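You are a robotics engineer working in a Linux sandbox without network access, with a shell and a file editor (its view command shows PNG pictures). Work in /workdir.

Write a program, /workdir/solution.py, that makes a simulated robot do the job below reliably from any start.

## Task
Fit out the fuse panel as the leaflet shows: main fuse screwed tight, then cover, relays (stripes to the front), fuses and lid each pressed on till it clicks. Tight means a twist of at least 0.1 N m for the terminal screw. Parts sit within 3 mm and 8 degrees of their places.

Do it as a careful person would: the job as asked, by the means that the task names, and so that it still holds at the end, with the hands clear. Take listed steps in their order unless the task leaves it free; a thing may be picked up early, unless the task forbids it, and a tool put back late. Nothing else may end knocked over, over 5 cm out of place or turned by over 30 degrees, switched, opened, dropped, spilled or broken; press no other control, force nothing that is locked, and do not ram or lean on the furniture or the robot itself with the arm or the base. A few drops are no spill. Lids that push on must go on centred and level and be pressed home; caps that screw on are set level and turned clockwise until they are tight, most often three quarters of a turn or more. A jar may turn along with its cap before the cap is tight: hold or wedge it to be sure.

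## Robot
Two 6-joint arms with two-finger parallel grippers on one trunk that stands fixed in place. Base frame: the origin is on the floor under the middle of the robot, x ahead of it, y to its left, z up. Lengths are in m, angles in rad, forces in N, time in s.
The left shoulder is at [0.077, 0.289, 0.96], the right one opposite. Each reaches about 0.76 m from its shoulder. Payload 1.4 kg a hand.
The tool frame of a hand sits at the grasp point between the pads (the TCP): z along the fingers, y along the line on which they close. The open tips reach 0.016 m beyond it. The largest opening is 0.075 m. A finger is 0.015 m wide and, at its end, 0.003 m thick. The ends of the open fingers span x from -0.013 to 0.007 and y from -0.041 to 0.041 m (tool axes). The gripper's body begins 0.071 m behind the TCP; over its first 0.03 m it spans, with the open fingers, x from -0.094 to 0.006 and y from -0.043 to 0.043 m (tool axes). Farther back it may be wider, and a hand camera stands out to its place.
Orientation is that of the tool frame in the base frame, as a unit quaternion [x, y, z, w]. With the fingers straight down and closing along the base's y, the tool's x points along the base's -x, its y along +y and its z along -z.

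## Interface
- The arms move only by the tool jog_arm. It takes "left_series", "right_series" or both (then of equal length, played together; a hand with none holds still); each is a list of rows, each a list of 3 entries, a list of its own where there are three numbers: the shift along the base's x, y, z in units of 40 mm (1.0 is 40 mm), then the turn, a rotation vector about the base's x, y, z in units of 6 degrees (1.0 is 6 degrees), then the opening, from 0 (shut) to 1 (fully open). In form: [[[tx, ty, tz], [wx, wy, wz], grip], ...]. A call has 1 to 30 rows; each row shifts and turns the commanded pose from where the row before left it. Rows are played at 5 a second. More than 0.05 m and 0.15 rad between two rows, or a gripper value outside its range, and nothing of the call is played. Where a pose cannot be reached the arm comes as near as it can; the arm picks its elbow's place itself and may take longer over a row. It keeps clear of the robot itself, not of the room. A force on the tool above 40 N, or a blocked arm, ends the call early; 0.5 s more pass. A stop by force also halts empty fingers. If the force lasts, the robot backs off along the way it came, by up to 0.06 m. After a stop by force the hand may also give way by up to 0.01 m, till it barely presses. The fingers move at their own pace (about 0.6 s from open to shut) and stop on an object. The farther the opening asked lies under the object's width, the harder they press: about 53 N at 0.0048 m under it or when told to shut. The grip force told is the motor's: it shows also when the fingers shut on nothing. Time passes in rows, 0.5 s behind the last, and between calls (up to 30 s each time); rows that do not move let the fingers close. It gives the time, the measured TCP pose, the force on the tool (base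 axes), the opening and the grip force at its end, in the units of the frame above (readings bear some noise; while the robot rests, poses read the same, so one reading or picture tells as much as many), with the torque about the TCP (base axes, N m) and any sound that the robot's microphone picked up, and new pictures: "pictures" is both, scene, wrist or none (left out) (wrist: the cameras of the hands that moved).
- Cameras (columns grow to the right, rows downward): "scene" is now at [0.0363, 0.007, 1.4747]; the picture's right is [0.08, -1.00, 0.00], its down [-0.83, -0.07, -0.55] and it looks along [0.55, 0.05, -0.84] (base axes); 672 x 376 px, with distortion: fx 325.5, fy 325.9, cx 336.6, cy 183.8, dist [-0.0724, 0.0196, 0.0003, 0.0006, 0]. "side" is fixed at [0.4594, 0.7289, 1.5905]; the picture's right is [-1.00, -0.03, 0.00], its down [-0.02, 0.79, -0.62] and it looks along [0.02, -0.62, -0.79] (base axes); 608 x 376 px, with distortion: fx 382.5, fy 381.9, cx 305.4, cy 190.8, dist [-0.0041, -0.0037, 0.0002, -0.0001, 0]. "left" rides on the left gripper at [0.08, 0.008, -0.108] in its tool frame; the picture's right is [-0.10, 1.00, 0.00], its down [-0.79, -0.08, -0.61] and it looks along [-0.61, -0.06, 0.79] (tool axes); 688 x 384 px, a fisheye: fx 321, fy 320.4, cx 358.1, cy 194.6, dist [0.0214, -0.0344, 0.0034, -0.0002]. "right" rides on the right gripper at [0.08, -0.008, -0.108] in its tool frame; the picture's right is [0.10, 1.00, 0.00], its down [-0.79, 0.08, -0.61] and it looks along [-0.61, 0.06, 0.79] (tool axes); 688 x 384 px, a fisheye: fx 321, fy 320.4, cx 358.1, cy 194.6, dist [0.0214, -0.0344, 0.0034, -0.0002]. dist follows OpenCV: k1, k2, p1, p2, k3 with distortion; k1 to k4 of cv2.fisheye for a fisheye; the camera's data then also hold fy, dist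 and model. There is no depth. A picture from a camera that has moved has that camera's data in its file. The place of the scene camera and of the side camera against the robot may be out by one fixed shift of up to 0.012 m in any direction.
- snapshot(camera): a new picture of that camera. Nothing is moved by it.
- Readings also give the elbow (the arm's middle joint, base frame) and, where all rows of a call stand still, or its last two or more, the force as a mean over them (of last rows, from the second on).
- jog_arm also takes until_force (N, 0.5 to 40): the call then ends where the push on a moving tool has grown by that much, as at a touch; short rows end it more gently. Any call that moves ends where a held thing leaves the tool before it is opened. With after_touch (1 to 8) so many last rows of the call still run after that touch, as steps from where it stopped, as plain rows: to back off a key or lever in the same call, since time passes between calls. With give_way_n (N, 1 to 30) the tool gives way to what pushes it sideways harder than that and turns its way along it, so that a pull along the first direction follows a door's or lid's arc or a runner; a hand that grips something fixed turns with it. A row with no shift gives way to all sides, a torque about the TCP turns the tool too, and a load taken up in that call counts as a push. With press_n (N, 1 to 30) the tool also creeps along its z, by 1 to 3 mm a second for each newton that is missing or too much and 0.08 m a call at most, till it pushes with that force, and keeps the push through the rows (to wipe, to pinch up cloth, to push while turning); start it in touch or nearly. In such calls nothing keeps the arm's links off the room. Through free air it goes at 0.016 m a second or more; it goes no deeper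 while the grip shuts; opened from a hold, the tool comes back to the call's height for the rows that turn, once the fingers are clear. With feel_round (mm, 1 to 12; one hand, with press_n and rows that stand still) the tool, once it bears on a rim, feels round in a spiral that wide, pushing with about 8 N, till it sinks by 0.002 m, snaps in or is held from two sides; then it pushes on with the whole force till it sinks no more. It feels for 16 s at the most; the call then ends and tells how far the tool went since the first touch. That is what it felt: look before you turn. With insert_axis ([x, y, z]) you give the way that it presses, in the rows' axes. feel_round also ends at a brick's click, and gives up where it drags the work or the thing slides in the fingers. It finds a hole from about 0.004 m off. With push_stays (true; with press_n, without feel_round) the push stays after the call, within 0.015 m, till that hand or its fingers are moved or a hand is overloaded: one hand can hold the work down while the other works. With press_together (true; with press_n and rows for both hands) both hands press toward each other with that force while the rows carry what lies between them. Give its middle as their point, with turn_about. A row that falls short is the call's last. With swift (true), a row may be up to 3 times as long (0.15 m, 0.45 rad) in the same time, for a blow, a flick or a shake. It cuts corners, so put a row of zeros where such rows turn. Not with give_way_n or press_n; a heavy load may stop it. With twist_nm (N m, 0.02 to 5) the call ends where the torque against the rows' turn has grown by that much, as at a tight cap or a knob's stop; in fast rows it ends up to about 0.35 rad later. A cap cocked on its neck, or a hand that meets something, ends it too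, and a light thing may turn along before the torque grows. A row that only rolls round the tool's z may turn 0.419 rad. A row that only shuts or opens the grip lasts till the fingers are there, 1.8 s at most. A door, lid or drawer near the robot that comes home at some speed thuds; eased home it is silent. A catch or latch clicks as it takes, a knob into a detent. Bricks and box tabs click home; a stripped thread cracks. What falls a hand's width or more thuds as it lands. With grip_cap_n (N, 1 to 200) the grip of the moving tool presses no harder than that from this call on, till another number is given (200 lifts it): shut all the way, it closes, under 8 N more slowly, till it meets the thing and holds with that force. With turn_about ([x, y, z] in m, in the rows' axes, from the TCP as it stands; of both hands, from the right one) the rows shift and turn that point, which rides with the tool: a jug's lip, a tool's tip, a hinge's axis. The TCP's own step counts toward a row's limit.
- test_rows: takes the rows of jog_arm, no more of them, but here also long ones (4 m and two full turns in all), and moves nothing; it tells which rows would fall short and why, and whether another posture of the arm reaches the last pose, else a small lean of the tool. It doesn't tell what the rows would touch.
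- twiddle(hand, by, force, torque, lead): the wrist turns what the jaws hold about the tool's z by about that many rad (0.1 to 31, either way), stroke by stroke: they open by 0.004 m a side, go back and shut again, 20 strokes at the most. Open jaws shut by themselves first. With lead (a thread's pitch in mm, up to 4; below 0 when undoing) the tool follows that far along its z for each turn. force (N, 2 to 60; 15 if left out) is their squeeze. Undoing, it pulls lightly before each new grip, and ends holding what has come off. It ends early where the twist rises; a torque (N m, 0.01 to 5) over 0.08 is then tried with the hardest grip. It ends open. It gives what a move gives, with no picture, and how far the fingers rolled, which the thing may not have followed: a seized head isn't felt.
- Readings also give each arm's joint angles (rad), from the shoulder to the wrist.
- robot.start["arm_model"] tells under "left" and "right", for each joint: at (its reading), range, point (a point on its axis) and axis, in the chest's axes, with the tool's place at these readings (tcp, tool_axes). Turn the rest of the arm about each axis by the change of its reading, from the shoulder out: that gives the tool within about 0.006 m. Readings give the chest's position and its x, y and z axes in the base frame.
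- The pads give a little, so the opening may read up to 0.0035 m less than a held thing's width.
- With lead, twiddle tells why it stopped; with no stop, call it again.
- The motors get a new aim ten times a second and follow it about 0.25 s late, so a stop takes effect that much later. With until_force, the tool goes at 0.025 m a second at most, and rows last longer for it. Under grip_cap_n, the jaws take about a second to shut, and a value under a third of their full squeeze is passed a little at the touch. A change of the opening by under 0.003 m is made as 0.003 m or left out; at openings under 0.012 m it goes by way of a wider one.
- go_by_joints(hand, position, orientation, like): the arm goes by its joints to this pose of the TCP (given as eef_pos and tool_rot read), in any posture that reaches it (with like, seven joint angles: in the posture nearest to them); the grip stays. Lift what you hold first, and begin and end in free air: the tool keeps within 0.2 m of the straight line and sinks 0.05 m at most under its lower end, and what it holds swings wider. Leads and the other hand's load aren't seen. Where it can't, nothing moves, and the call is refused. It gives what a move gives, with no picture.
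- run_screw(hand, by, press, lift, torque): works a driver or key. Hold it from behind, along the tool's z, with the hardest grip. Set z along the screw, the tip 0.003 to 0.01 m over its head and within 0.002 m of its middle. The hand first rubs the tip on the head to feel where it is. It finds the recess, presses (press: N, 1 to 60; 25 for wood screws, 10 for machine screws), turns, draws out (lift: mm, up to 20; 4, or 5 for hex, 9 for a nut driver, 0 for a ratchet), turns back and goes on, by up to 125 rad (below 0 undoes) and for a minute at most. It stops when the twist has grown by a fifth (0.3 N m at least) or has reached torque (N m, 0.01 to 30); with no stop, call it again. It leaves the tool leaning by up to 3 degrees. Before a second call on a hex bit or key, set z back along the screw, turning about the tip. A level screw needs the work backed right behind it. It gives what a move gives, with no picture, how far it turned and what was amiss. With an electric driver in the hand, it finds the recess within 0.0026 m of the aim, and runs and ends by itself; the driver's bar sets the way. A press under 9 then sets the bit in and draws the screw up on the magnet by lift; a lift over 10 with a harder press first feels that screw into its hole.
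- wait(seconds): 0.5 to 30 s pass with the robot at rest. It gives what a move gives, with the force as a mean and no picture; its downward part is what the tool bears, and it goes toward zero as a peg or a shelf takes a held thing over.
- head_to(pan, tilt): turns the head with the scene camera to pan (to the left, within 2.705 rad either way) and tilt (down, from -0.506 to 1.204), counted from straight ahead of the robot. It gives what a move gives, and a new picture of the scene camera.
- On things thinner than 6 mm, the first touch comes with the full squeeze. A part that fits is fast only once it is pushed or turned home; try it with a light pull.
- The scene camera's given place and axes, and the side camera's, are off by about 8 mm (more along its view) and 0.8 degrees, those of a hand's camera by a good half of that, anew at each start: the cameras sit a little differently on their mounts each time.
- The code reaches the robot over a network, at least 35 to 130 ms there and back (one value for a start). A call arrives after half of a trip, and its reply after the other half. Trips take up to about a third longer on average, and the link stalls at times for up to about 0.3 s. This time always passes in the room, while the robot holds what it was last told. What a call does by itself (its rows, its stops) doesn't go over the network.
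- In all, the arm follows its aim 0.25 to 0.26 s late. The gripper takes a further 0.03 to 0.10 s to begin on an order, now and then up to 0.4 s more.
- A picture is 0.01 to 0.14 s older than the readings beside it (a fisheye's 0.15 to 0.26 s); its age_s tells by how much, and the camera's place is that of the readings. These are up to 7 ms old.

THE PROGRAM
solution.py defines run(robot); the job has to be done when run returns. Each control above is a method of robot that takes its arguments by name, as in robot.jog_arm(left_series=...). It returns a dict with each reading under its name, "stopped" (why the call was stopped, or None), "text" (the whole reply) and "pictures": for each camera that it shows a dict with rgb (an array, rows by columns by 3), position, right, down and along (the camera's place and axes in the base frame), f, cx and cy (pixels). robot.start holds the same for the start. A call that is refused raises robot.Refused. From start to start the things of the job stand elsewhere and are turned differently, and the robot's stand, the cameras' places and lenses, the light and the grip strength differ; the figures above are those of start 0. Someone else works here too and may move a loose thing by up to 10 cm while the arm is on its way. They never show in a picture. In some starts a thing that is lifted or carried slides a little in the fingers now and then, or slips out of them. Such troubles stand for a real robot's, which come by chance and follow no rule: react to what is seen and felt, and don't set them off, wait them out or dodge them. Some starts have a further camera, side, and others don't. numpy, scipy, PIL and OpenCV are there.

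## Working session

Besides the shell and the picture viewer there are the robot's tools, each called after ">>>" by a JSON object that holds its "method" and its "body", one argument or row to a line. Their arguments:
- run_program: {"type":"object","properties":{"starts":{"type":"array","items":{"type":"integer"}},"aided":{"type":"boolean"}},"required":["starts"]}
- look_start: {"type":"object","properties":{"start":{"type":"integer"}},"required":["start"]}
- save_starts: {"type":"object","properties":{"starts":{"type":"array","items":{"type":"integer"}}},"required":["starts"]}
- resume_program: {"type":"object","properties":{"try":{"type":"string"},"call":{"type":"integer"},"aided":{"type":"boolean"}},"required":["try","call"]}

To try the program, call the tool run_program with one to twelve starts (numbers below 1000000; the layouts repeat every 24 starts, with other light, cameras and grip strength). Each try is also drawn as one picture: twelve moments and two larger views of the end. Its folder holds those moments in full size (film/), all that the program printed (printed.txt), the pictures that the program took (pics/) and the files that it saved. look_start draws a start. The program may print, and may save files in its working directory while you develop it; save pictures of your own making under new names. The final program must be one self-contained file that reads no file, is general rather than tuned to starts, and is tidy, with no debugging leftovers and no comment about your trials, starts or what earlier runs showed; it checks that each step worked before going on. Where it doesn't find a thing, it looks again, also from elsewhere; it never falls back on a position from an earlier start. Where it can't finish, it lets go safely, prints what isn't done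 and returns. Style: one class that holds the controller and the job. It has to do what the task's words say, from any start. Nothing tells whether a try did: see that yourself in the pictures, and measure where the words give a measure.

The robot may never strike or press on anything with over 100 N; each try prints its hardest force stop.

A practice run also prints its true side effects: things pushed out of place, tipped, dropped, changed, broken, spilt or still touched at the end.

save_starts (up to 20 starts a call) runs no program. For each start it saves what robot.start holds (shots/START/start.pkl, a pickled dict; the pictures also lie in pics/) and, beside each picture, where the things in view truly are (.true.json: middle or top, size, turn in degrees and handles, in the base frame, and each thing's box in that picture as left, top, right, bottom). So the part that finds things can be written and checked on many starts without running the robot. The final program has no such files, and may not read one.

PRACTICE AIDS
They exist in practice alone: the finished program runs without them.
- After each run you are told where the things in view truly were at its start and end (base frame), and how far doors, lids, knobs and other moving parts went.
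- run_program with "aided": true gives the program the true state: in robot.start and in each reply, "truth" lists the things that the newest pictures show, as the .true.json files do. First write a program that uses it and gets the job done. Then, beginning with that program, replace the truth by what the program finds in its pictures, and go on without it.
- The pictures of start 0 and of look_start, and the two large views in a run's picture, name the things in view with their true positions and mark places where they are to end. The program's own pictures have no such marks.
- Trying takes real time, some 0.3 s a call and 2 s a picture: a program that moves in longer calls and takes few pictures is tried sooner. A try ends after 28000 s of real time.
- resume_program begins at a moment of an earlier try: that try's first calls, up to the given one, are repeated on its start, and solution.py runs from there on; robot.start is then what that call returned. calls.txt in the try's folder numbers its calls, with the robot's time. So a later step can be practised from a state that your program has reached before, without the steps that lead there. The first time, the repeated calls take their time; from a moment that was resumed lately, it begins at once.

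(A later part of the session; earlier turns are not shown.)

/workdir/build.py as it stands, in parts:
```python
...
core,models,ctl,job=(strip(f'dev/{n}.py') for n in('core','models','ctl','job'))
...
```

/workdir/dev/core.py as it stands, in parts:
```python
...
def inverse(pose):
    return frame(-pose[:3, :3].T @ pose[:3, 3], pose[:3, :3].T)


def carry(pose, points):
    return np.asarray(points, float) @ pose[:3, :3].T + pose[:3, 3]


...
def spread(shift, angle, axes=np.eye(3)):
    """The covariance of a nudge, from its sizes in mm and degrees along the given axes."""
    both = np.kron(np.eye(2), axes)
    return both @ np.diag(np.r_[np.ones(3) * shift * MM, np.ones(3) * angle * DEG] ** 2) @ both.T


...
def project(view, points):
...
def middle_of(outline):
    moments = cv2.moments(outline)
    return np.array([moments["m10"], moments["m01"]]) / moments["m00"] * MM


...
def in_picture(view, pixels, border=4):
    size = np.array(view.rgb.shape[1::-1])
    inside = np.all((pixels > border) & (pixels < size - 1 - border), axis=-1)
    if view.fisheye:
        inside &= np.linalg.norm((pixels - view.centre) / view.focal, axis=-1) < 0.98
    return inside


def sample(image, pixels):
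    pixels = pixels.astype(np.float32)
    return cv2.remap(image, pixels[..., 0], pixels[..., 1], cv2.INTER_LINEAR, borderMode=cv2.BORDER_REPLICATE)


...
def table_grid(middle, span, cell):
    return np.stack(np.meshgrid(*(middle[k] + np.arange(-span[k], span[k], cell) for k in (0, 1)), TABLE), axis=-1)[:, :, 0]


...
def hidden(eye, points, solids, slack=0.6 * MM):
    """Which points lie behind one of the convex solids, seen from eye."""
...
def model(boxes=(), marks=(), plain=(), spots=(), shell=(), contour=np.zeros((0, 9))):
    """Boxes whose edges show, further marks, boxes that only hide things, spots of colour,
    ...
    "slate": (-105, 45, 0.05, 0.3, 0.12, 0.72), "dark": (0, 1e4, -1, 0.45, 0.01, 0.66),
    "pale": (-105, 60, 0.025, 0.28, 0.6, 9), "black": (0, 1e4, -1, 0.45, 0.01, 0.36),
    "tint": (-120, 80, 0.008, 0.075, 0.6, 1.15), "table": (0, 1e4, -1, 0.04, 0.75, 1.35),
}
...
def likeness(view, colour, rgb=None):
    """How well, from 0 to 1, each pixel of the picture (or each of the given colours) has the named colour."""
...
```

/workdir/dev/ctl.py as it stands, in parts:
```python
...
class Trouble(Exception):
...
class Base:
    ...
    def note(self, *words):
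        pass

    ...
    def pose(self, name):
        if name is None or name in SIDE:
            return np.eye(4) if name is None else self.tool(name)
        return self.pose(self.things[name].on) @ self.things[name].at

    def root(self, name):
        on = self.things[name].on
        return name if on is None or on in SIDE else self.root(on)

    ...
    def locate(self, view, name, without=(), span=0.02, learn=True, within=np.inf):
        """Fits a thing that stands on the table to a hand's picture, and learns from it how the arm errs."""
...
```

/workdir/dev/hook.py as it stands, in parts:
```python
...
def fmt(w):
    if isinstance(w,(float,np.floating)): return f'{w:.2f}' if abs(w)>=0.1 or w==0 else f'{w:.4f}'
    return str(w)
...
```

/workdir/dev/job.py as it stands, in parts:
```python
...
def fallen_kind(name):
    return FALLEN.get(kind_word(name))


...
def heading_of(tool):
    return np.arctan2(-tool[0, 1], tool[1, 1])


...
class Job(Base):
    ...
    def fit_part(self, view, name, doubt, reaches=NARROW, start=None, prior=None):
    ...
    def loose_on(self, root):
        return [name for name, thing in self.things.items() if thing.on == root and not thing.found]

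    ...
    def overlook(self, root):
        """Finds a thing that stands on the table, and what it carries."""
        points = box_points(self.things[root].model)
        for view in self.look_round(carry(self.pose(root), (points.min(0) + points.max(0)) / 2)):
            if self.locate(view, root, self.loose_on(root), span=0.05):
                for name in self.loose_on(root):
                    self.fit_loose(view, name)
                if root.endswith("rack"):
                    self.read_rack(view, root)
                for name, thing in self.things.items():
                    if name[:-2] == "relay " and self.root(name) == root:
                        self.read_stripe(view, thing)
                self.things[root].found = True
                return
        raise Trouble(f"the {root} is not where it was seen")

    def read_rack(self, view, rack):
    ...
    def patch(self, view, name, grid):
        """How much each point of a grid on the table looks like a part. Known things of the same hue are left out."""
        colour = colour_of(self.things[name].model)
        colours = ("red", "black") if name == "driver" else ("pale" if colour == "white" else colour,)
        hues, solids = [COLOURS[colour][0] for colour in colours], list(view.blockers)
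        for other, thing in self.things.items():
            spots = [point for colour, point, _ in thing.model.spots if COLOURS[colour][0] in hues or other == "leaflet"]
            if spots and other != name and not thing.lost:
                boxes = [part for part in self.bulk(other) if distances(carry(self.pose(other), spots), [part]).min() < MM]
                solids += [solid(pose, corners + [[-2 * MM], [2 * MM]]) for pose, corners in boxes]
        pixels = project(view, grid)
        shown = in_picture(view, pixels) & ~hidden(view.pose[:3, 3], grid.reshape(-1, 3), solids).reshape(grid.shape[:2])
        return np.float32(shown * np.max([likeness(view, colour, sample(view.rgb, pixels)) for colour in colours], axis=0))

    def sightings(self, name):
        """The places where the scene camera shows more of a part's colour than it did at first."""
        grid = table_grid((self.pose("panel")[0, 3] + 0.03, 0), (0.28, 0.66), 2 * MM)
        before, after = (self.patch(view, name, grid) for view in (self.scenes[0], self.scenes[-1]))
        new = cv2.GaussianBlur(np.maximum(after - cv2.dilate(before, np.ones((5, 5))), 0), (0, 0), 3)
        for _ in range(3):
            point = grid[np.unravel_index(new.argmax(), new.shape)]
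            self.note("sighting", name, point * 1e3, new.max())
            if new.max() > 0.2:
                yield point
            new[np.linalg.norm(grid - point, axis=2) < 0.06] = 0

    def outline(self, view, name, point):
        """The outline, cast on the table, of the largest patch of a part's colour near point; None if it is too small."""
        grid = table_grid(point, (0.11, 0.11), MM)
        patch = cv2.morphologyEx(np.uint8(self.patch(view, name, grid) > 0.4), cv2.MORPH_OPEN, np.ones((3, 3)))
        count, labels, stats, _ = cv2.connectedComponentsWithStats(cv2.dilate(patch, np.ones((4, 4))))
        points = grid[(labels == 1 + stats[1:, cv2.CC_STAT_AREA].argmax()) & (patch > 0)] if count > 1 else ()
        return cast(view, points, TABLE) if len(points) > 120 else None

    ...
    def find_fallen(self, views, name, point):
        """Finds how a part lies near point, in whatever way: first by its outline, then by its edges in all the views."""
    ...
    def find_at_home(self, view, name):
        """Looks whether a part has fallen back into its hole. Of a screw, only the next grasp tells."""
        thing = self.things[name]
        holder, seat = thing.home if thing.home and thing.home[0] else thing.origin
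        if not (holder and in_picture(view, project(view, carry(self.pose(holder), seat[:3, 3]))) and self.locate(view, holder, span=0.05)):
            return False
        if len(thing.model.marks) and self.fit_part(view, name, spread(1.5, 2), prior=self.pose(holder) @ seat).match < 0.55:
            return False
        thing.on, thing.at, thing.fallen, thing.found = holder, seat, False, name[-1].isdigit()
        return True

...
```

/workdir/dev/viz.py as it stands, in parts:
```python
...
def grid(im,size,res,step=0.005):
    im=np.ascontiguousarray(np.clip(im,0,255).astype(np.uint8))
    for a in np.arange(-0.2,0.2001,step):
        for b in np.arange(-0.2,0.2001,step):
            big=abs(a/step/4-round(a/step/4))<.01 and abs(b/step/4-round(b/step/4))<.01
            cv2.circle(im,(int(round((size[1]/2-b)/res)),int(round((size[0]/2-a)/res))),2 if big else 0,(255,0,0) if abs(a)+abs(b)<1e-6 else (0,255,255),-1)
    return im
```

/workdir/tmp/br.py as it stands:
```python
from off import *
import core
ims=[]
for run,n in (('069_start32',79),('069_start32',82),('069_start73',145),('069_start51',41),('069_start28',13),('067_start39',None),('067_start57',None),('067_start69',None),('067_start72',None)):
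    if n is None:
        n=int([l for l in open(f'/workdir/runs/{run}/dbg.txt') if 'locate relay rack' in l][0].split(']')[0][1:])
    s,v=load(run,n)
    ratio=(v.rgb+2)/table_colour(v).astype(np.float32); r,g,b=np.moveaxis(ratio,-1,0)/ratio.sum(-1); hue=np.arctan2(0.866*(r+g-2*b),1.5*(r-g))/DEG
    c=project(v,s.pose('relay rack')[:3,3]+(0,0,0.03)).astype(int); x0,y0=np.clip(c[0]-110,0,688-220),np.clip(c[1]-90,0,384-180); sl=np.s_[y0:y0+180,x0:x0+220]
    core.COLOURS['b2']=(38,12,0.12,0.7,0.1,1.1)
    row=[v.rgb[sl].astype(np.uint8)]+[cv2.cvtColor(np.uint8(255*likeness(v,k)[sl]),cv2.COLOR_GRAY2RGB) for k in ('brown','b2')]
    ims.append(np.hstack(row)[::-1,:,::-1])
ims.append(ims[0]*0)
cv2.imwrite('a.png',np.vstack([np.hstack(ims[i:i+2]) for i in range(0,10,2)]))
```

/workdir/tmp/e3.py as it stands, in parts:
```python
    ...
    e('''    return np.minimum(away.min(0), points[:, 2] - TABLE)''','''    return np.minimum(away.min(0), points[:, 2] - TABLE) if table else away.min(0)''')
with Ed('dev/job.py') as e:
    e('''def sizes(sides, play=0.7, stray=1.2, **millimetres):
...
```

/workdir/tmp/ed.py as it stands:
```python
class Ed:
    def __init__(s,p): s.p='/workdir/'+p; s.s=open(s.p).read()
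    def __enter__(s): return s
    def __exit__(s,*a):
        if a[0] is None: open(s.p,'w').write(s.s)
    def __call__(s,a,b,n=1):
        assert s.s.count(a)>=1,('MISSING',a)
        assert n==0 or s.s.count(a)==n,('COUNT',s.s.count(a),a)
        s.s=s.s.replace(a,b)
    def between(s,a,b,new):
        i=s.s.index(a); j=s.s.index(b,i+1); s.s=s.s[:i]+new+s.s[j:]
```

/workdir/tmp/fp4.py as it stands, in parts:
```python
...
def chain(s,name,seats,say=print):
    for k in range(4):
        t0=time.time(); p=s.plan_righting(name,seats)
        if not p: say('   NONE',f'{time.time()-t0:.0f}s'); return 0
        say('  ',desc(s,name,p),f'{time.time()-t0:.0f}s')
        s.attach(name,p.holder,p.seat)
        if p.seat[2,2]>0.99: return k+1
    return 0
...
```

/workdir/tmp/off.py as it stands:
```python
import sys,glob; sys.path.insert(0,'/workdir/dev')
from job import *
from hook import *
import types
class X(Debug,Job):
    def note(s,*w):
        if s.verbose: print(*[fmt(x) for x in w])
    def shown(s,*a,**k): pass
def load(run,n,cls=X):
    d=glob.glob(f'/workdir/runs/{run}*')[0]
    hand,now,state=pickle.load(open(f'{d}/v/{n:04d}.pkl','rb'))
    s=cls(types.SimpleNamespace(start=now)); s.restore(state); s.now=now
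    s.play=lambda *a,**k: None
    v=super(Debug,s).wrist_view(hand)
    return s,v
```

View /workdir/tmp/a.png

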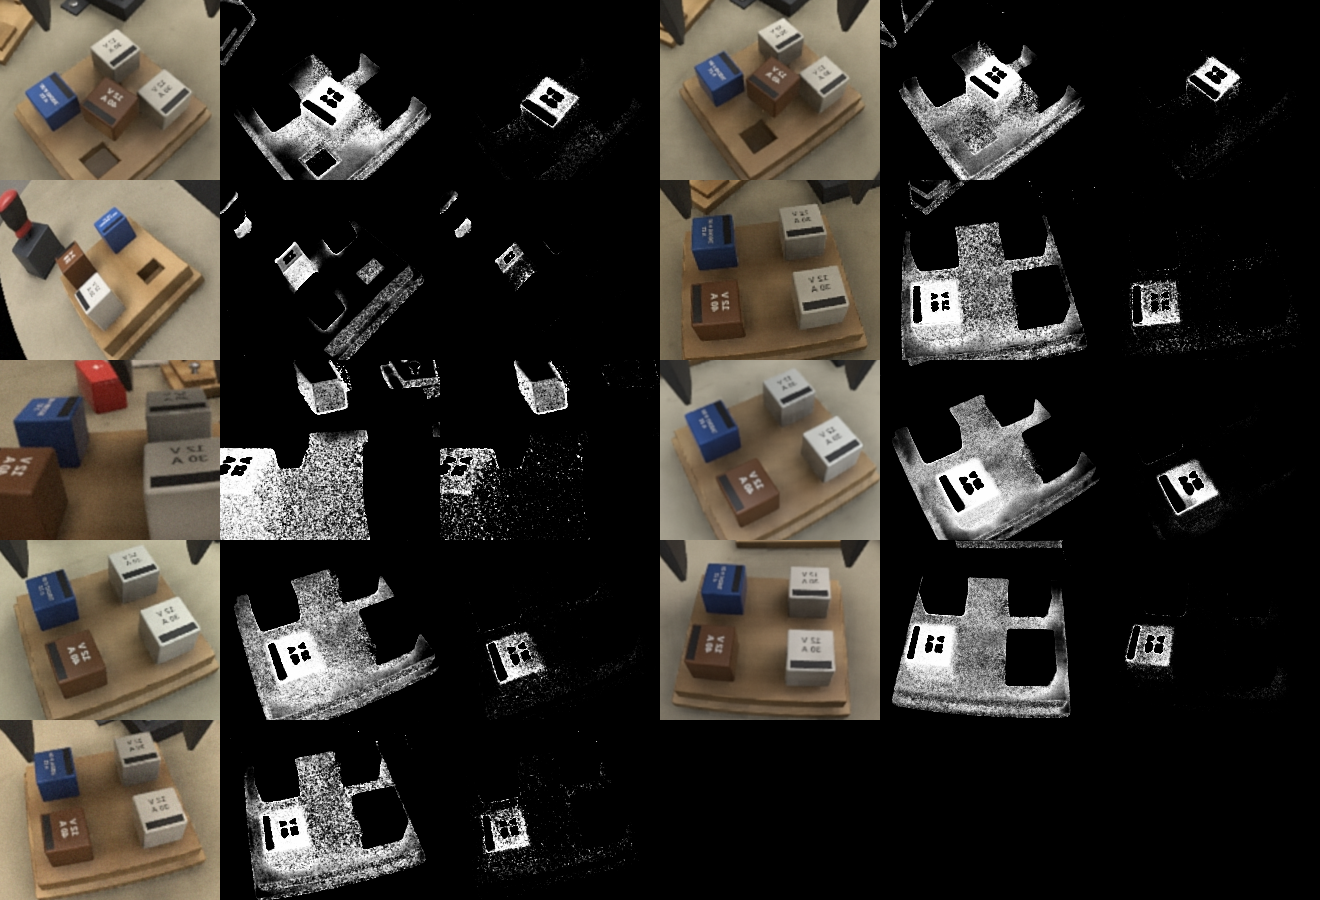

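```bash
cd /workdir/tmp; sed -i "s/core.COLOURS\['b2'\]=.*/core.COLOURS['b2']=(42,11,0.12,0.5,0.1,1.1); core.COLOURS['b3']=(42,13,0.12,0.5,0.1,1.1)/; s/np.uint8(255\*likeness(v,k)\[sl\])/np.uint8(255*(likeness(v,k,cv2.GaussianBlur(v.rgb,(0,0),1.3))[sl]>0.4))/; s/for k in ('brown','b2')/for k in ('b2','b3')/" br.py; python br.py; grep -n "def make_view" -A14 ../dev/core.py
```

```text
182:def make_view(picture):
183-    axes = np.array([picture["right"], picture["down"], picture["along"]], float).T
184-    left, _, right = np.linalg.svd(axes)
185-    return SimpleNamespace(rgb=picture["rgb"].astype(np.float32), pose=frame(picture["position"], left @ right),
186-                           focal=np.array([picture["f"], picture["fy"]]), dist=np.array(picture["dist"], float),
187-                           centre=np.array([picture["cx"], picture["cy"]]), fisheye=picture["model"] == "fisheye",
188-                           blockers=[], shade=np.zeros(picture["rgb"].shape[:2], np.float32))
189-
190-
191-def project(view, points):
192-    local = (points - view.pose[:3, 3]) @ view.pose[:3, :3]
193-    k = view.dist
194-    radius = np.hypot(local[..., 0], local[..., 1]) + 1e-12
195-    if view.fisheye:
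196-        angle = np.minimum(np.arctan2(radius, local[..., 2]), 1.5)
```

View /workdir/tmp/a.png

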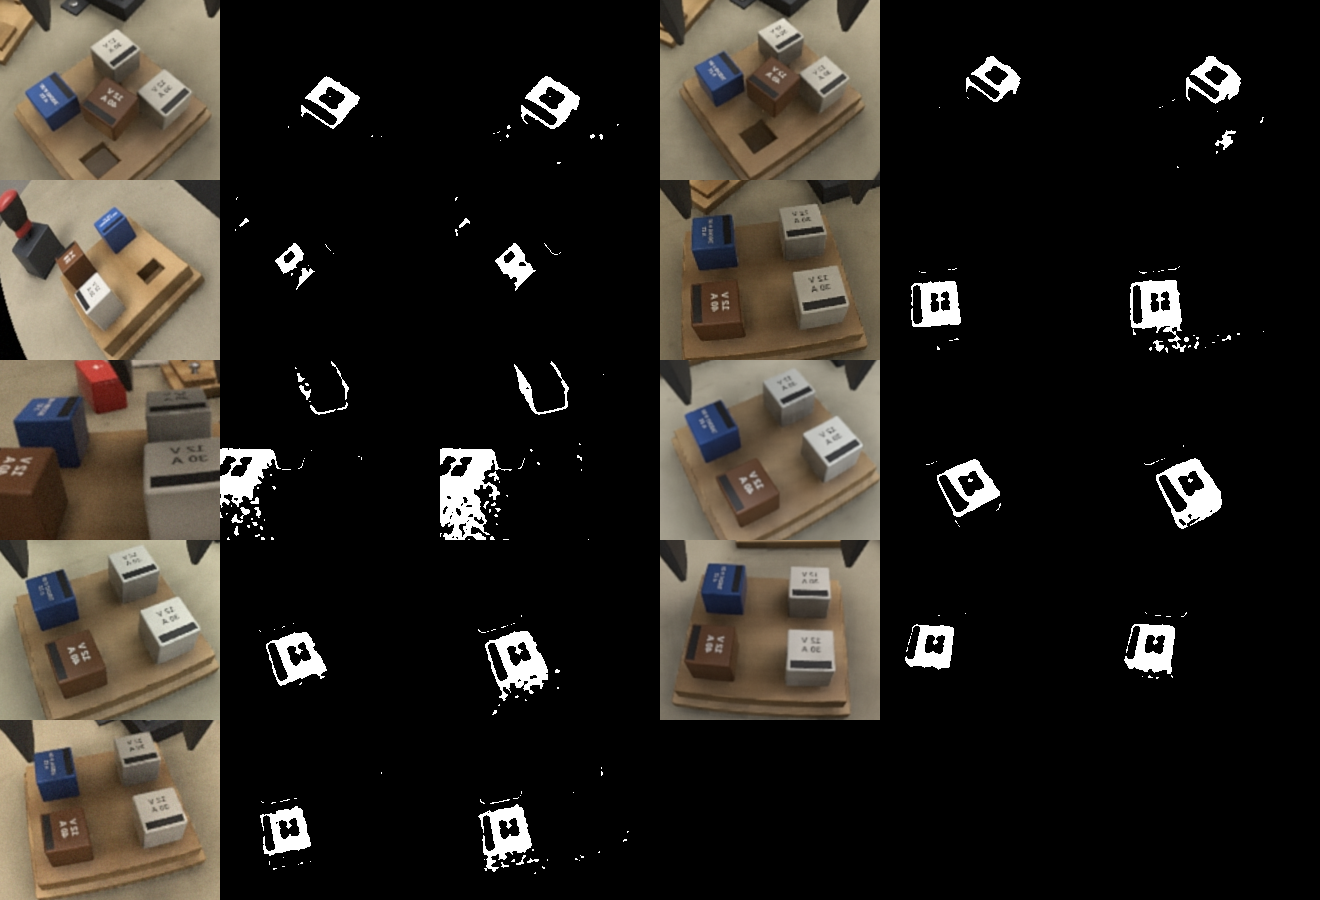

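```bash
cd /workdir; grep -E "^\[(8[4-9]|9[0-3])\]" runs/069_start32/dbg.txt | grep -v likely | cut -c1-170; grep -hE "fit (relay|fuse) " runs/067_start72/dbg.txt | head -5; grep -E "sticks|TROUBLE" -B22 runs/069_start28/dbg.txt | tail -34 | cut -c1-200
```

```text
[84] travel room 57.23 lift 0
[85] locate panel 0.87 466 [-0.61 -0.20  0.01] [ 0.06  0.03 -0.10]
[85]    shift 0.61
[85] travel room 69.49 lift 0
[86] locate panel 0.88 520 [ 0.18 -1.27  1.14] [-0.10 -0.01  0.15]
[86]    shift 1.53
[86] travel room 52.64 lift 0
[87] locate panel 0.89 379 [ 0.20  0.60 -0.13] [ 0.17 -0.04 -0.11]
[87]    shift 0.34
[87] fallen relay 11 []
[87] locate relay rack 0.88 347 [ 0.95  4.37 -0.38] [-0.01 -0.08 -0.01]
[87]    shift 4.46
[87] fit relay 11 0.67 59 [-0.64 -1.14  0.17  1.44  0.95 -0.43]
[87] pick relay 11 right tilt 15.00 heading 104.48 margin 0.39
[87] travel room 73.47 lift 0
[88] travel room 22.47 lift 0
[89] locate relay rack 0.63 379 [-0.92 -2.87  0.20] [-0.02 -0.04  0.18]
[89]    shift 3.02
[90] locate relay rack 0.56 318 [-0.23 -1.31 -0.21] [ 0.02 -0.05 -0.17]
[90]    shift 1.38
[92] shut t 300.70 tip [-130.27 -270.40    9.44] F [0.41 0.03 0.29] M [ 0.03 -0.03  0.02] open 0.00 43.20
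[93] TROUBLE a brown relay the fingers did not shut on the relay 11 
[216] fit relay 01 0.87 63 [-0.05 -0.02  0.03 -0.01  0.01  0.00]
[216] fit relay 01 0.87 63 [-0.08 -0.02  0.04 -0.01  0.01  0.00]
[217] fit relay 01 0.90 65 [-0.05  0.01  0.05 -0.01 -0.01  0.00]
[217] fit relay 01 0.89 64 [-0.08  0.01  0.06 -0.01 -0.01  0.00]
[231] fit relay 00 0.63 56 [-0.01 -0.14 -0.23 -0.01 -0.00  0.00]
[72] locate fuse rack 0.75 551 [ 0.03  1.06 -0.00] [0.22 0.18 0.05]
[72]    shift 0.80
[73] locate fuse rack 0.72 558 [-0.11 -0.47 -0.33] [ 0.27  0.15 -0.09]
[73]    shift 0.89
[75] shut t 265.40 tip [-89.57 216.90   8.61] F [-0.18 -0.20  1.11] M [ 0.02  0.03 -0.02] open 8.10 58.00
[75] hold fuse 01 [-0.49  0.24  0.11] [ 0.18  0.10 -0.00]
[76] lifted t 266.60 tip [-90.20 217.39  24.30] F [ 0.20 -0.80 -0.20] M [ 0.00 -0.03  0.00] open 8.40 19.20
[76] low way 13 [78.00 78.00 78.00 74.00 69.00 76.00 89.00 93.00 88.00 88.00]
[76] DROP fuse 01 row 5 of 11 [557.60 196.42 804.34]
[77] TROUBLE a green fuse let go for practice 
--
[97] fit fuse 01 0.34 25 [ 0.57 -0.13 -0.81 -0.19 -0.04 -0.15]
[97] fit fuse 01 0.32 25 [-0.06 -0.55  1.71 -0.20  0.04  0.36]
[99] shut t 367.50 tip [ -9.25 286.77 -20.60] F [-2.03 -0.65  3.13] M [0.07 0.02 0.05] open 27.00 58.30
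[99] hold fuse 01 [-2.84  2.50 -0.53] [-0.27 -0.43  0.23]
[100] lifted t 368.70 tip [-12.58 286.91  -6.75] F [-0.70  0.10 -1.10] M [0.02 0.04 0.03] open 27.60 17.70
[100] low way 13 [56.00 76.00 76.00 76.00 76.00 76.00 75.00 73.00 69.00 70.00 74.00 76.00 79.00 81.00 84.00 85.00 85.00 85.00 85.00 85.00 85.00 85.00 85.00 84.00 83.00 82.00]
[101] locate fuse rack 0.67 438 [ 0.72 -0.39  0.64] [-0.27 -0.60  0.61]
[101]    shift 0.85
[101] fit fuse 01 0.49 30 [-0.07 -0.20 -0.30  0.03 -0.00  0.00]
[101] fit fuse 01 0.85 52 [ 0.12 -0.88 -3.96 -0.01  0.00 -0.02]
[101] SLID [-0.21  0.68 -3.66] [ 0.04 -0.00 -0.02]
[101] off seat [ 2.40 -1.28 25.27] [ 0.03 -0.36 -0.86] F [ 1.60  0.90 -0.60] 375.50
[102] locate fuse rack 0.70 451 [-0.19 -0.89 -0.07] [-0.00 -0.22 -0.27]
[102]    shift 1.04
[102] fit fuse 01 0.85 51 [ 0.02 -0.09  0.06 -0.03  0.00 -0.01]
[102] fit fuse 01 0.86 51 [ 0.00 -0.16  0.70 -0.03  0.00 -0.01]
[102] off seat [ 0.51 -1.60 16.98] [-0.13 -0.46  0.03] F [-1.80 -0.20  0.10] 377.00
[103] locate fuse rack 0.70 430 [-0.25  0.87 -1.64] [ 0.22 -0.06 -0.02]
[103]    shift 1.65
[103] off seat [-0.24 -0.55  9.90] [-0.07  0.04  0.22] F [0.70 0.00 5.10] 379.10
[103] peck [0.00 0.00] [0.00 0.00] [-0.24 -0.55  9.90] ('truth-est', array([ 7.75,  8.63, 24.00]), 'tilt', 4, 'est', np.float64(0.3))
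[104] off seat [-0.95  4.33  9.11] [1.95 0.19 0.52] F [0.20 0.30 6.90] 381.10
[104] TROUBLE a green fuse the fuse 01 sticks in the fuse rack 
```

```bash
cd /workdir; cat > tmp/e1.py <<'EOF'
import sys; sys.path.insert(0,'/workdir/tmp')
from ed import Ed
with Ed('dev/core.py') as e:
    e('''    "pale": (-105, 60, 0.025, 0.28, 0.6, 9), "black": (0, 1e4, -1, 0.45, 0.01, 0.36),
''','''    "pale": (-105, 60, 0.025, 0.28, 0.6, 9), "black": (0, 1e4, -1, 0.45, 0.01, 0.36), "cocoa": (42, 12, 0.12, 0.5, 0.1, 1.1),
''')
with Ed('dev/job.py') as e:
    e('''        colours = ("red", "black") if name == "driver" else ("pale" if colour == "white" else colour,)
''','''        colours = ("red", "black") if name == "driver" else ({"white": "pale", "brown": "cocoa"}.get(colour, colour),)
''')
    e('''        pixels = project(view, grid)
        shown = in_picture(view, pixels) & ~hidden(view.pose[:3, 3], grid.reshape(-1, 3), solids).reshape(grid.shape[:2])
        return np.float32(shown * np.max([likeness(view, colour, sample(view.rgb, pixels)) for colour in colours], axis=0))
''','''        pixels = project(view, grid)
        shown = in_picture(view, pixels) & ~hidden(view.pose[:3, 3], grid.reshape(-1, 3), solids).reshape(grid.shape[:2])
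        rgb = sample(cv2.GaussianBlur(view.rgb, (0, 0), 1.2 if view.fisheye else 0.4), pixels)
        return np.float32(shown * np.max([likeness(view, colour, rgb) for colour in colours], axis=0))
''')
    e("if new.max() > 0.2:","if new.max() > 0.07:")
    e('''        if len(thing.model.marks) and self.fit_part(view, name, spread(1.5, 2), prior=self.pose(holder) @ seat).match < 0.55:
            return False
''','''        if thing.model.spots:
            fit = self.fit_part(view, name, spread(1.5, 2), prior=self.pose(holder) @ seat)
            colour = self.patch(view, name, carry(fit.pose, [point for _, point, _ in thing.model.spots])[None]).mean()
            self.note("at home", name, fit.match, colour)
            if fit.match < 0.55 or colour < 0.25:
                return False
''')
    e('''        raise Trouble(f"the {root} is not where it was seen")
''','''        self.things[root].lost = bool(fallen_kind(root)) and not root.endswith("rack")
        raise Trouble(f"the {root} is not where it was seen")
''')
EOF
python tmp/e1.py; cd tmp; cat ff2.py | head -40
```

```text
from off import *
import time
CASES=[('066_start51','fuse 03',(69,70,71)),('066_start51','fuse 03',(80,81,82)),('066_start51','fuse 03',(93,94,95)),('066_start51','fuse 03',(56,57,58)),('066_start28','driver',(88,89,90)),('066_start28','driver',(80,81,82)),('066_start73','driver',(22,23,24)),('066_start73','driver',(29,30,31)),
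('066_start28','fuse 01',(56,57,58)),('066_start28','fuse 01',(66,67,68)),('066_start73','fuse 00',(74,75,76)),('066_start73','fuse 11',(98,99,100)),('066_start32','fuse 13',(57,58,59)),('066_start32','main fuse',(25,26,27)),('066_start32','relay 11',(102,103,104))]
if __name__=='__main__':
  ims=[];labs=[]
  for run,name,ns in [CASES[int(k)] for k in sys.argv[1:]] or CASES:
    views=[]
    for n in ns:
        s,v=load(run,n); views.append(v)
    # the point looked at: where the camera's axis meets the table, averaged
    import pickle as pk
    P=[]
    for v in views:
        T=v.pose@inverse(s.mount[v.hand]); P.append((v.pose[:3,3][:2],np.array([np.cos(heading_of(T)),np.sin(heading_of(T))])))
    A=sum(np.eye(2)-np.outer(d,d) for _,d in P); b=sum((np.eye(2)-np.outer(d,d))@p for p,d in P); p=np.r_[np.linalg.solve(A,b),TABLE]
    s.note=lambda *w: print(*[fmt(x) for x in w]) if w[0]=='fallen' else None
    t0=time.time(); ok=s.find_fallen(views,name,p); t=s.things[name]
    print(run,name,ns,ok,t.fallen,t.found,'p',p*1e3,'mid',carry(t.at,fallen_kind(name).middle)*1e3,'up',t.at[2,:3],f'{time.time()-t0:.1f}s\n')
    part=joined((np.eye(4),t.model),(np.eye(4),fallen_kind(name).extra))
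    for v in views[::2]:
        c=carry(t.at,fallen_kind(name).middle) if ok else p
        k=1.6 if name=='driver' else 2.5
        im=up(v,k,1.2)
        if ok: draw(im,v,part,t.at,k)
        u=(project(v,c)*k).astype(int); h=120
        im=cv2.copyMakeBorder(im,h,h,h,h,0)[max(u[1],0):max(u[1],0)+2*h,max(u[0],0):max(u[0],0)+2*h][::-1,::-1]
        ims.append(im); labs.append(f'{name} {ns[0]}')
  sheet(ims,6,'a.png',labs)
```

```bash
cd /workdir/tmp; cat > ff3.py <<'EOF'
from off import *
import time
CASES=[('069_start32','relay 11',(78,79,80)),('069_start32','relay 11',(81,82,83)),('069_start73','relay 00',(153,154,155)),('069_start73','relay 00',(117,118,119)),
('069_start73','fuse 03',(25,26,27)),('069_start32','fuse 00',(22,23,24)),('069_start73','cover',(85,86,87)),('069_start51','relay 01',(56,57,58)),('066_start28','driver',(88,89,90)),('066_start32','main fuse',(25,26,27)),('066_start32','relay 11',(102,103,104)),('068_start28','fuse 01',(99,100,101))]
part_=int(sys.argv[1]); ims=[];labs=[]
for run,name,ns in CASES[part_::2]:
    views=[]
    for n in ns:
        s,v=load(run,n); views.append(v)
    P=[]
    for v in views:
        T=v.pose@inverse(s.mount[v.hand]); P.append((v.pose[:3,3][:2],np.array([np.cos(heading_of(T)),np.sin(heading_of(T))])))
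    A=sum(np.eye(2)-np.outer(d,d) for _,d in P); b=sum((np.eye(2)-np.outer(d,d))@p for p,d in P); p=np.r_[np.linalg.solve(A,b),TABLE]
    s.note=lambda *w: print(*[fmt(x) for x in w]) if w[0] in('fallen','at home') else None
    s.things[name].lost=True
    t0=time.time(); ok=s.find_fallen(views,name,p); t=s.things[name]
    print(run,name,ns,ok,t.fallen,t.found,'p',p*1e3,'mid',carry(t.at,fallen_kind(name).middle)*1e3,'up',t.at[2,:3],f'{time.time()-t0:.1f}s\n')
    if ns==(78,79,80):
        import fp4; t.lost=False; fp4.chain(s,name,[])
# the colour check at home: every part of both racks, the driver and the main fuse where they stand
for run in ('067_start39','067_start57','067_start69','067_start72')[part_::2]:
  for root in ('relay rack','fuse rack','tray','stand'):
    n=int([l for l in open(f'/workdir/runs/{run}/dbg.txt') if 'locate '+root in l][0].split(']')[0][1:])
    s,v=load(run,n); s.verbose=False; s.locate(v,root,s.loose_on(root),0.05)
    print(run,root,[(round(float(s.patch(v,k,carry(s.pose(k),[q for _,q,_ in t.model.spots])[None]).mean()),2)) for k,t in s.things.items() if t.on==root and t.model.spots])
EOF
(timeout 560 python ff3.py 0 > o1.txt 2>&1 &  timeout 560 python ff3.py 1 > o2.txt 2>&1; wait); cat o1.txt o2.txt | cut -c1-230
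```

```text
fallen relay 11 [(0.75, 272, False, [0.0, -0.0, 1.0]), (0.63, 231, False, [0.01, -0.01, 1.0]), (0.62, 222, False, [0.0, 0.01, 1.0]), (0.6, 221, False, [-0.0, -0.02, 1.0]), (0.48, 273, False, [-0.07, -0.89, -0.45]), (0.52, 198, Fal
069_start32 relay 11 (78, 79, 80) True True True p [ 373.75 -216.76  740.00] mid [ 362.94 -241.80  789.60] up [0.00 0.00 1.00] 25.2s

   right pick tilt 12 head 93 m0.60 w28 rough=False -> None final=False at [ 555.00 -334.00  751.00] up [0.00 0.00 1.00] tilt 12 head -4 cost 0.36 5s
fallen relay 00 [(0.29, 144, False, [0.99, -0.16, -0.05]), (0.27, 142, False, [-0.15, 0.98, 0.1]), (0.28, 133, False, [-0.99, 0.15, -0.05]), (0.25, 136, False, [0.98, 0.05, 0.18]), (0.26, 127, False, [-0.19, -0.98, -0.06]), (0.29,
069_start73 relay 00 (153, 154, 155) False False False p [472.06 -21.75 740.00] mid [465.96 -15.65 764.00] up [0.00 0.00 1.00] 20.4s

fallen fuse 03 [(0.65, 338, True, [0.0, -1.0, 0.0]), (0.65, 338, True, [-0.0, 1.0, 0.0]), (0.65, 336, True, [0.0, -1.0, 0.0]), (0.65, 335, True, [-0.0, 1.0, 0.0]), (0.46, 243, True, [0.0, 1.0, -0.0]), (0.45, 240, True, [-0.0, -1.0
069_start73 fuse 03 (25, 26, 27) True True True p [509.46 152.05 740.00] mid [500.51 136.99 744.35] up [ 0.00 -1.00  0.00] 13.4s

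fallen cover [(0.81, 493, True, [0.02, -0.0, 1.0]), (0.81, 493, True, [-0.02, 0.0, 1.0]), (0.81, 492, True, [0.02, -0.0, 1.0]), (0.8, 489, True, [-0.02, 0.0, 1.0]), (0.81, 477, True, [-0.02, -1.0, 0.01]), (0.81, 476, True, [0.02, 
069_start73 cover (85, 86, 87) True False False p [ 690.63 -320.85  740.00] mid [ 692.55 -311.91  754.65] up [0.00 0.00 1.00] 24.2s

fallen driver [(0.55, 335, True, [-1.0, 0.0, 0.01]), (0.55, 334, True, [-1.0, 0.0, 0.01]), (0.55, 334, True, [1.0, -0.0, 0.01]), (0.54, 331, True, [1.0, -0.0, 0.01]), (0.29, 182, True, [1.0, -0.0, -0.0]), (0.28, 180, True, [-1.0, 
066_start28 driver (88, 89, 90) True True True p [ 488.29 -363.82  740.00] mid [ 479.86 -362.87  756.00] up [-1.00  0.00  0.00] 34.0s

fallen relay 11 [(0.73, 428, True, [1.0, -0.0, -0.0]), (0.73, 428, True, [1.0, -0.0, -0.0]), (0.74, 379, False, [1.0, -0.02, 0.01]), (0.74, 377, False, [1.0, -0.01, 0.01]), (0.72, 350, False, [-1.0, 0.01, 0.04]), (0.72, 349, False
066_start32 relay 11 (102, 103, 104) True True True p [390.34 165.72 740.00] mid [378.97 155.30 753.75] up [1.00 0.00 0.00] 34.5s

067_start39 relay rack [1.0, 1.0, 1.0, 0.8]
Traceback (most recent call last):
  File "/workdir/tmp/ff3.py", line 23, in <module>
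    n=int([l for l in open(f'/workdir/runs/{run}/dbg.txt') if 'locate '+root in l][0].split(']')[0][1:])
          ~~~~~~~~~~~~~~~~~~~~~~~~~~~~~~~~~~~~~~~~~~~~~~~~~~~~~~~~~~~~~~~~~~~~~~~~^^^
IndexError: list index out of range
fallen relay 11 [(0.81, 323, False, [-0.0, 0.0, 1.0]), (0.8, 321, False, [-0.0, 0.0, 1.0]), (0.68, 274, False, [-0.01, -0.01, 1.0]), (0.68, 272, False, [-0.01, -0.01, 1.0]), (0.68, 268, False, [0.01, 0.01, 1.0]), (0.68, 268, False
069_start32 relay 11 (81, 82, 83) True True True p [ 372.95 -255.04  740.00] mid [ 362.88 -242.59  789.60] up [0.00 0.00 1.00] 23.5s

fallen relay 00 [(0.65, 380, True, [0.0, 1.0, -0.0]), (0.65, 376, True, [0.0, 1.0, -0.0]), (0.67, 350, False, [0.02, 1.0, -0.05]), (0.66, 341, False, [0.02, 1.0, -0.02]), (0.6, 293, False, [0.99, -0.02, -0.13]), (0.57, 289, False,
069_start73 relay 00 (117, 118, 119) True True True p [ 539.91 -120.43  740.00] mid [ 534.11 -110.29  753.75] up [0.00 1.00 0.00] 31.5s

fallen fuse 00 [(0.79, 359, False, [-0.06, -1.0, 0.06]), (0.79, 358, False, [0.06, 1.0, 0.06]), (0.79, 358, False, [0.06, 1.0, 0.06]), (0.79, 357, False, [-0.06, -1.0, 0.06]), (0.43, 186, False, [-0.07, 0.99, -0.1]), (0.43, 185, F
069_start32 fuse 00 (22, 23, 24) True True True p [493.39  80.45 740.00] mid [473.47  88.57 774.35] up [ 0.00 -1.00  0.00] 9.2s

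fallen relay 01 [(0.77, 442, True, [-0.0, 1.0, 0.0]), (0.77, 441, True, [-0.01, 1.0, 0.0]), (0.74, 378, False, [-0.01, 1.0, 0.04]), (0.67, 413, True, [1.0, 0.01, -0.0]), (0.66, 411, True, [1.0, 0.01, -0.0]), (0.73, 374, False, [-0
069_start51 relay 01 (56, 57, 58) True True True p [ 462.44 -170.83  740.00] mid [ 459.51 -162.32  753.75] up [0.00 1.00 0.00] 30.9s

fallen main fuse [(0.89, 446, False, [-0.31, -0.03, -0.95]), (0.88, 445, False, [0.31, 0.03, -0.95]), (0.88, 444, False, [-0.31, -0.03, -0.95]), (0.88, 443, False, [0.31, 0.03, -0.95]), (0.74, 423, False, [0.34, -0.11, 0.94]), (0.
066_start32 main fuse (25, 26, 27) True True True p [ 469.91 -168.64  740.00] mid [ 467.14 -157.42  751.33] up [-0.31 -0.03 -0.95] 14.8s

fallen fuse 01 [(0.68, 332, True, [-0.0, -1.0, -0.0]), (0.68, 331, True, [-0.0, -1.0, -0.0]), (0.68, 330, True, [0.0, 1.0, -0.0]), (0.68, 330, True, [0.0, 1.0, -0.0]), (0.56, 236, False, [-0.03, 0.96, 0.28]), (0.5, 234, True, [-0.
068_start28 fuse 01 (99, 100, 101) True True True p [529.39 296.71 740.00] mid [521.36 282.33 744.35] up [ 0.00 -1.00  0.00] 13.5s

067_start57 relay rack [1.0, 0.98, 1.0, 0.83]
067_start57 fuse rack [0.74, 0.7, 0.7, 0.79, 0.86, 0.9, 0.66, 0.62]
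067_start57 tray [0.8]
067_start57 stand [0.86]
067_start72 relay rack [1.0, 1.0, 1.0, 0.78]
067_start72 fuse rack [0.77, 0.74, 0.75, 0.77, 0.91, 0.94, 0.74, 0.61]
067_start72 tray [0.84]
067_start72 stand [0.64]
```

```bash
cd /workdir/tmp; cat > ff4.py <<'EOF'
from off import *
ims=[]
for n in (153,154,155):
    s,v=load('069_start73',n); s.things['relay 00'].lost=True
    p=np.array([0.472,-0.022,TABLE]); grid=table_grid(p,(0.11,0.11),MM)
    P=s.patch(v,'relay 00',grid); o=s.outline(v,'relay 00',p)
    print(n,None if o is None else middle_of(o))
    ims.append(np.hstack([np.uint8(v.rgb[::-1,::-1,::-1]),cv2.resize(cv2.cvtColor(np.uint8(255*P[::-1,::-1]),cv2.COLOR_GRAY2BGR),(384,384))]))
cv2.imwrite('a.png',np.vstack(ims))
EOF
python ff4.py
```

```text
153 [0.38 0.04]
154 [0.38 0.02]
155 [0.39 0.06]
```

View /workdir/tmp/a.png

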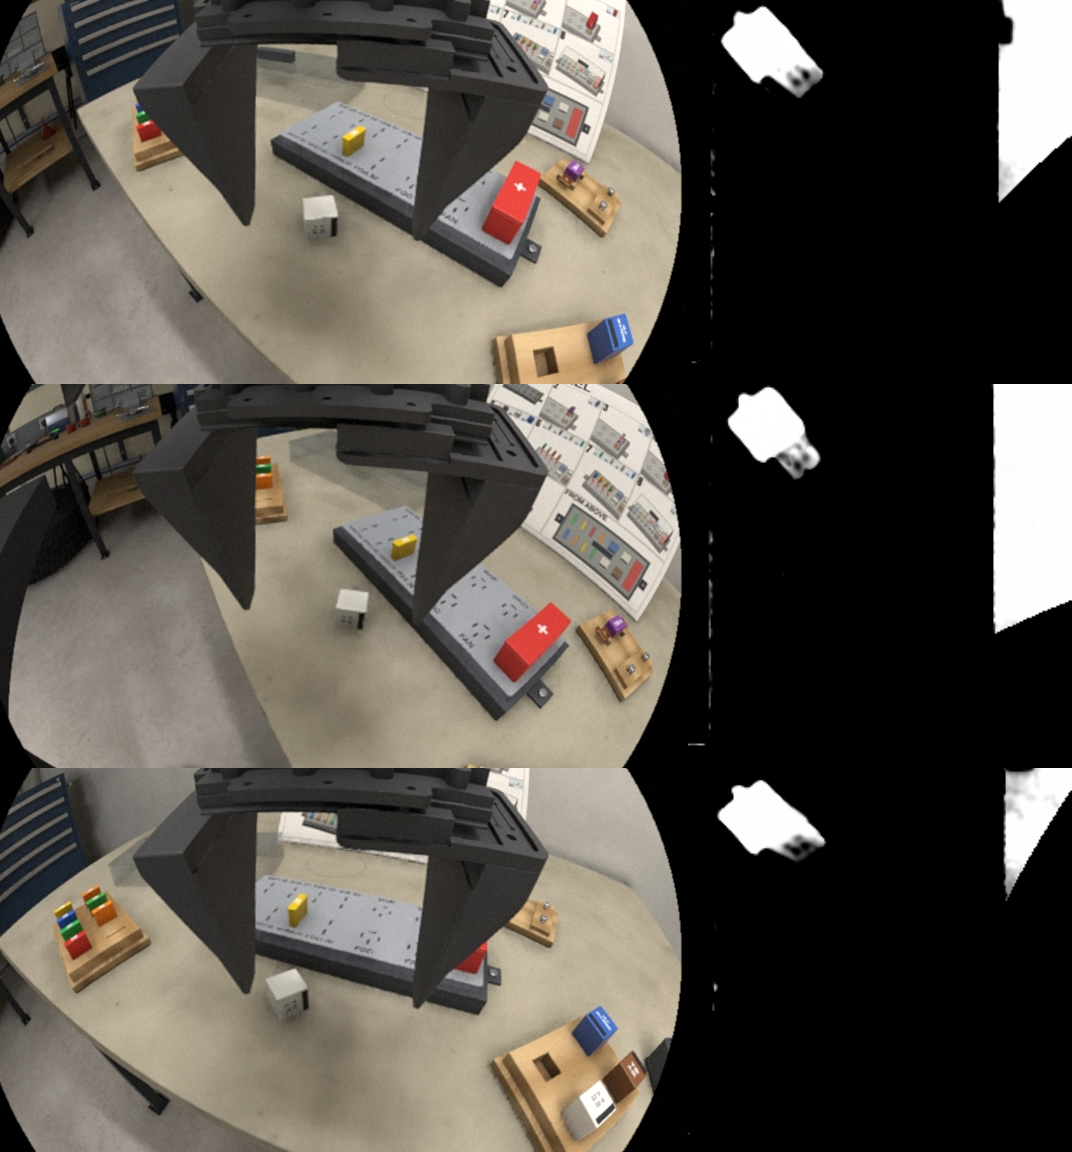

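```bash
cd /workdir; cat > tmp/e1.py <<'EOF'
import sys; sys.path.insert(0,'/workdir/tmp')
from ed import Ed
with Ed('dev/job.py') as e:
    e('''        points = grid[(labels == 1 + stats[1:, cv2.CC_STAT_AREA].argmax()) & (patch > 0)] if count > 1 else ()
''','''        # A patch that runs off toward the robot is the floor beyond the table's edge.
        areas = stats[1:, cv2.CC_STAT_AREA] * (stats[1:, cv2.CC_STAT_TOP] > 0)
        points = grid[(labels == 1 + areas.argmax()) & (patch > 0)] if areas.any() else ()
''')
    e("count, labels, stats, _ = cv2.connectedComponentsWithStats","_, labels, stats, _ = cv2.connectedComponentsWithStats")
EOF
python tmp/e1.py; cd tmp; sed -i 's/^CASES=.*/CASES=[("069_start73","relay 00",(153,154,155)),("069_start73","relay 00",(129,130,131))]/; /^(.069_start73/d; /^# the colour check/,$d' ff3.py; (timeout 560 python ff3.py 0 > o1.txt 2>&1 &  timeout 560 python ff3.py 1 > o2.txt 2>&1; wait); cat o1.txt o2.txt | cut -c1-230; cd ..; python build.py final.py; python -m pyflakes final.py 2>/dev/null | head; wc -l final.py; cat build.py
```

```text
fallen relay 00 [(0.29, 144, False, [0.99, -0.16, -0.05]), (0.27, 142, False, [-0.15, 0.98, 0.1]), (0.28, 133, False, [-0.99, 0.15, -0.05]), (0.25, 136, False, [0.98, 0.05, 0.18]), (0.26, 127, False, [-0.19, -0.98, -0.06]), (0.29,
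069_start73 relay 00 (153, 154, 155) False False False p [472.06 -21.75 740.00] mid [465.96 -15.65 764.00] up [0.00 0.00 1.00] 21.0s

fallen relay 00 [(0.66, 394, True, [-0.01, 1.0, 0.0]), (0.66, 393, True, [-0.01, 1.0, 0.0]), (0.69, 337, False, [-0.01, 1.0, 0.02]), (0.68, 332, False, [-0.01, 1.0, 0.02]), (0.62, 358, True, [1.0, 0.01, 0.0]), (0.61, 355, True, [1
069_start73 relay 00 (129, 130, 131) True True True p [507.22 -84.51 740.00] mid [503.00 -75.32 753.75] up [0.00 1.00 0.00] 28.4s

2091 lines
2090 final.py
"""Merges dev/{core,models,ctl,job}.py into one file without the development hooks."""
import ast, re, sys
DEBUG={'note','shown','force','height'}
def strip(path):
    src=open(path).read(); tree=ast.parse(src); lines=src.split('\n'); drop=set()
    for node in ast.walk(tree):
        if isinstance(node,ast.FunctionDef) and node.name in('note','shown'):
            drop|=set(range(node.lineno,node.end_lineno+2))
        elif isinstance(node,ast.ClassDef) and node.name=='Trouble':
            drop|=set(range(node.lineno,node.end_lineno+3))
        elif isinstance(node,ast.ImportFrom) and node.names[0].name=='*':
            drop.add(node.lineno)
        elif isinstance(node,ast.Expr) and isinstance(node.value,ast.Call) and isinstance(node.value.func,ast.Attribute) \
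                and isinstance(node.value.func.value,ast.Name) and node.value.func.value.id=='self' and node.value.func.attr in DEBUG:
            drop|=set(range(node.lineno,node.end_lineno+1))
    for node in ast.walk(tree):
        if isinstance(node,(ast.For,ast.If)) and all(b.lineno in drop for b in node.body) and not node.orelse:
            drop|=set(range(node.lineno,node.end_lineno+1))
    return '\n'.join(l for i,l in enumerate(lines,1) if i not in drop).strip('\n')
core,models,ctl,job=(strip(f'dev/{n}.py') for n in('core','models','ctl','job'))
ctl_head,ctl_body=ctl.split('class Base:\n'); job_head,job_body=job.split('class Job(Base):\n')
HEAD='''"""Fits out a fuse panel: main fuse and its two screws, cover, four relays, eight fuses and the lid.

The scene camera finds the things roughly. The hands' cameras then fit edge models to them, which also
teaches how far each arm truly lies from its readings. Every step is checked, and tried again if need be.
"""
'''
text=HEAD+core+'\n\n\n'+models+'\n\n\n'+ctl_head.strip('\n')+'\n'+job_head.strip('\n')+'\n\n\n'+'class FusePanelJob:\n    """Holds the robot, what is known of its arms and of the things, and the steps of the job."""\n\n'+ctl_body+'\n\n'+job_body+'\n\n\ndef run(robot):\n    FusePanelJob(robot).run()\n'
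text=text.replace('Trouble','RuntimeError')
ast.parse(text)
open(sys.argv[1] if len(sys.argv)>1 else 'final.py','w').write(text)
print(len(text.split('\n')),'lines')
```

```bash
cd /workdir; grep -n "def table_grid" -A4 dev/core.py; sed -i 's/cv2.CC_STAT_TOP/cv2.CC_STAT_LEFT/' dev/job.py; cd tmp; timeout 560 python ff3.py 0 | cut -c1-230
```

```text
247:def table_grid(middle, span, cell):
248-    return np.stack(np.meshgrid(*(middle[k] + np.arange(-span[k], span[k], cell) for k in (0, 1)), TABLE), axis=-1)[:, :, 0]
249-
250-
251-def lattice(corners, count=2):
fallen relay 00 [(0.65, 296, False, [-0.01, -1.0, -0.06]), (0.65, 294, False, [-0.01, -1.0, -0.06]), (0.61, 292, True, [-0.0, -1.0, -0.0]), (0.61, 290, True, [-0.0, -1.0, -0.0]), (0.52, 297, False, [-0.01, -1.0, 0.1]), (0.51, 290,
069_start73 relay 00 (153, 154, 155) True True False p [472.06 -21.75 740.00] mid [520.31  45.81 753.75] up [ 0.00 -1.00  0.00] 30.4s
```

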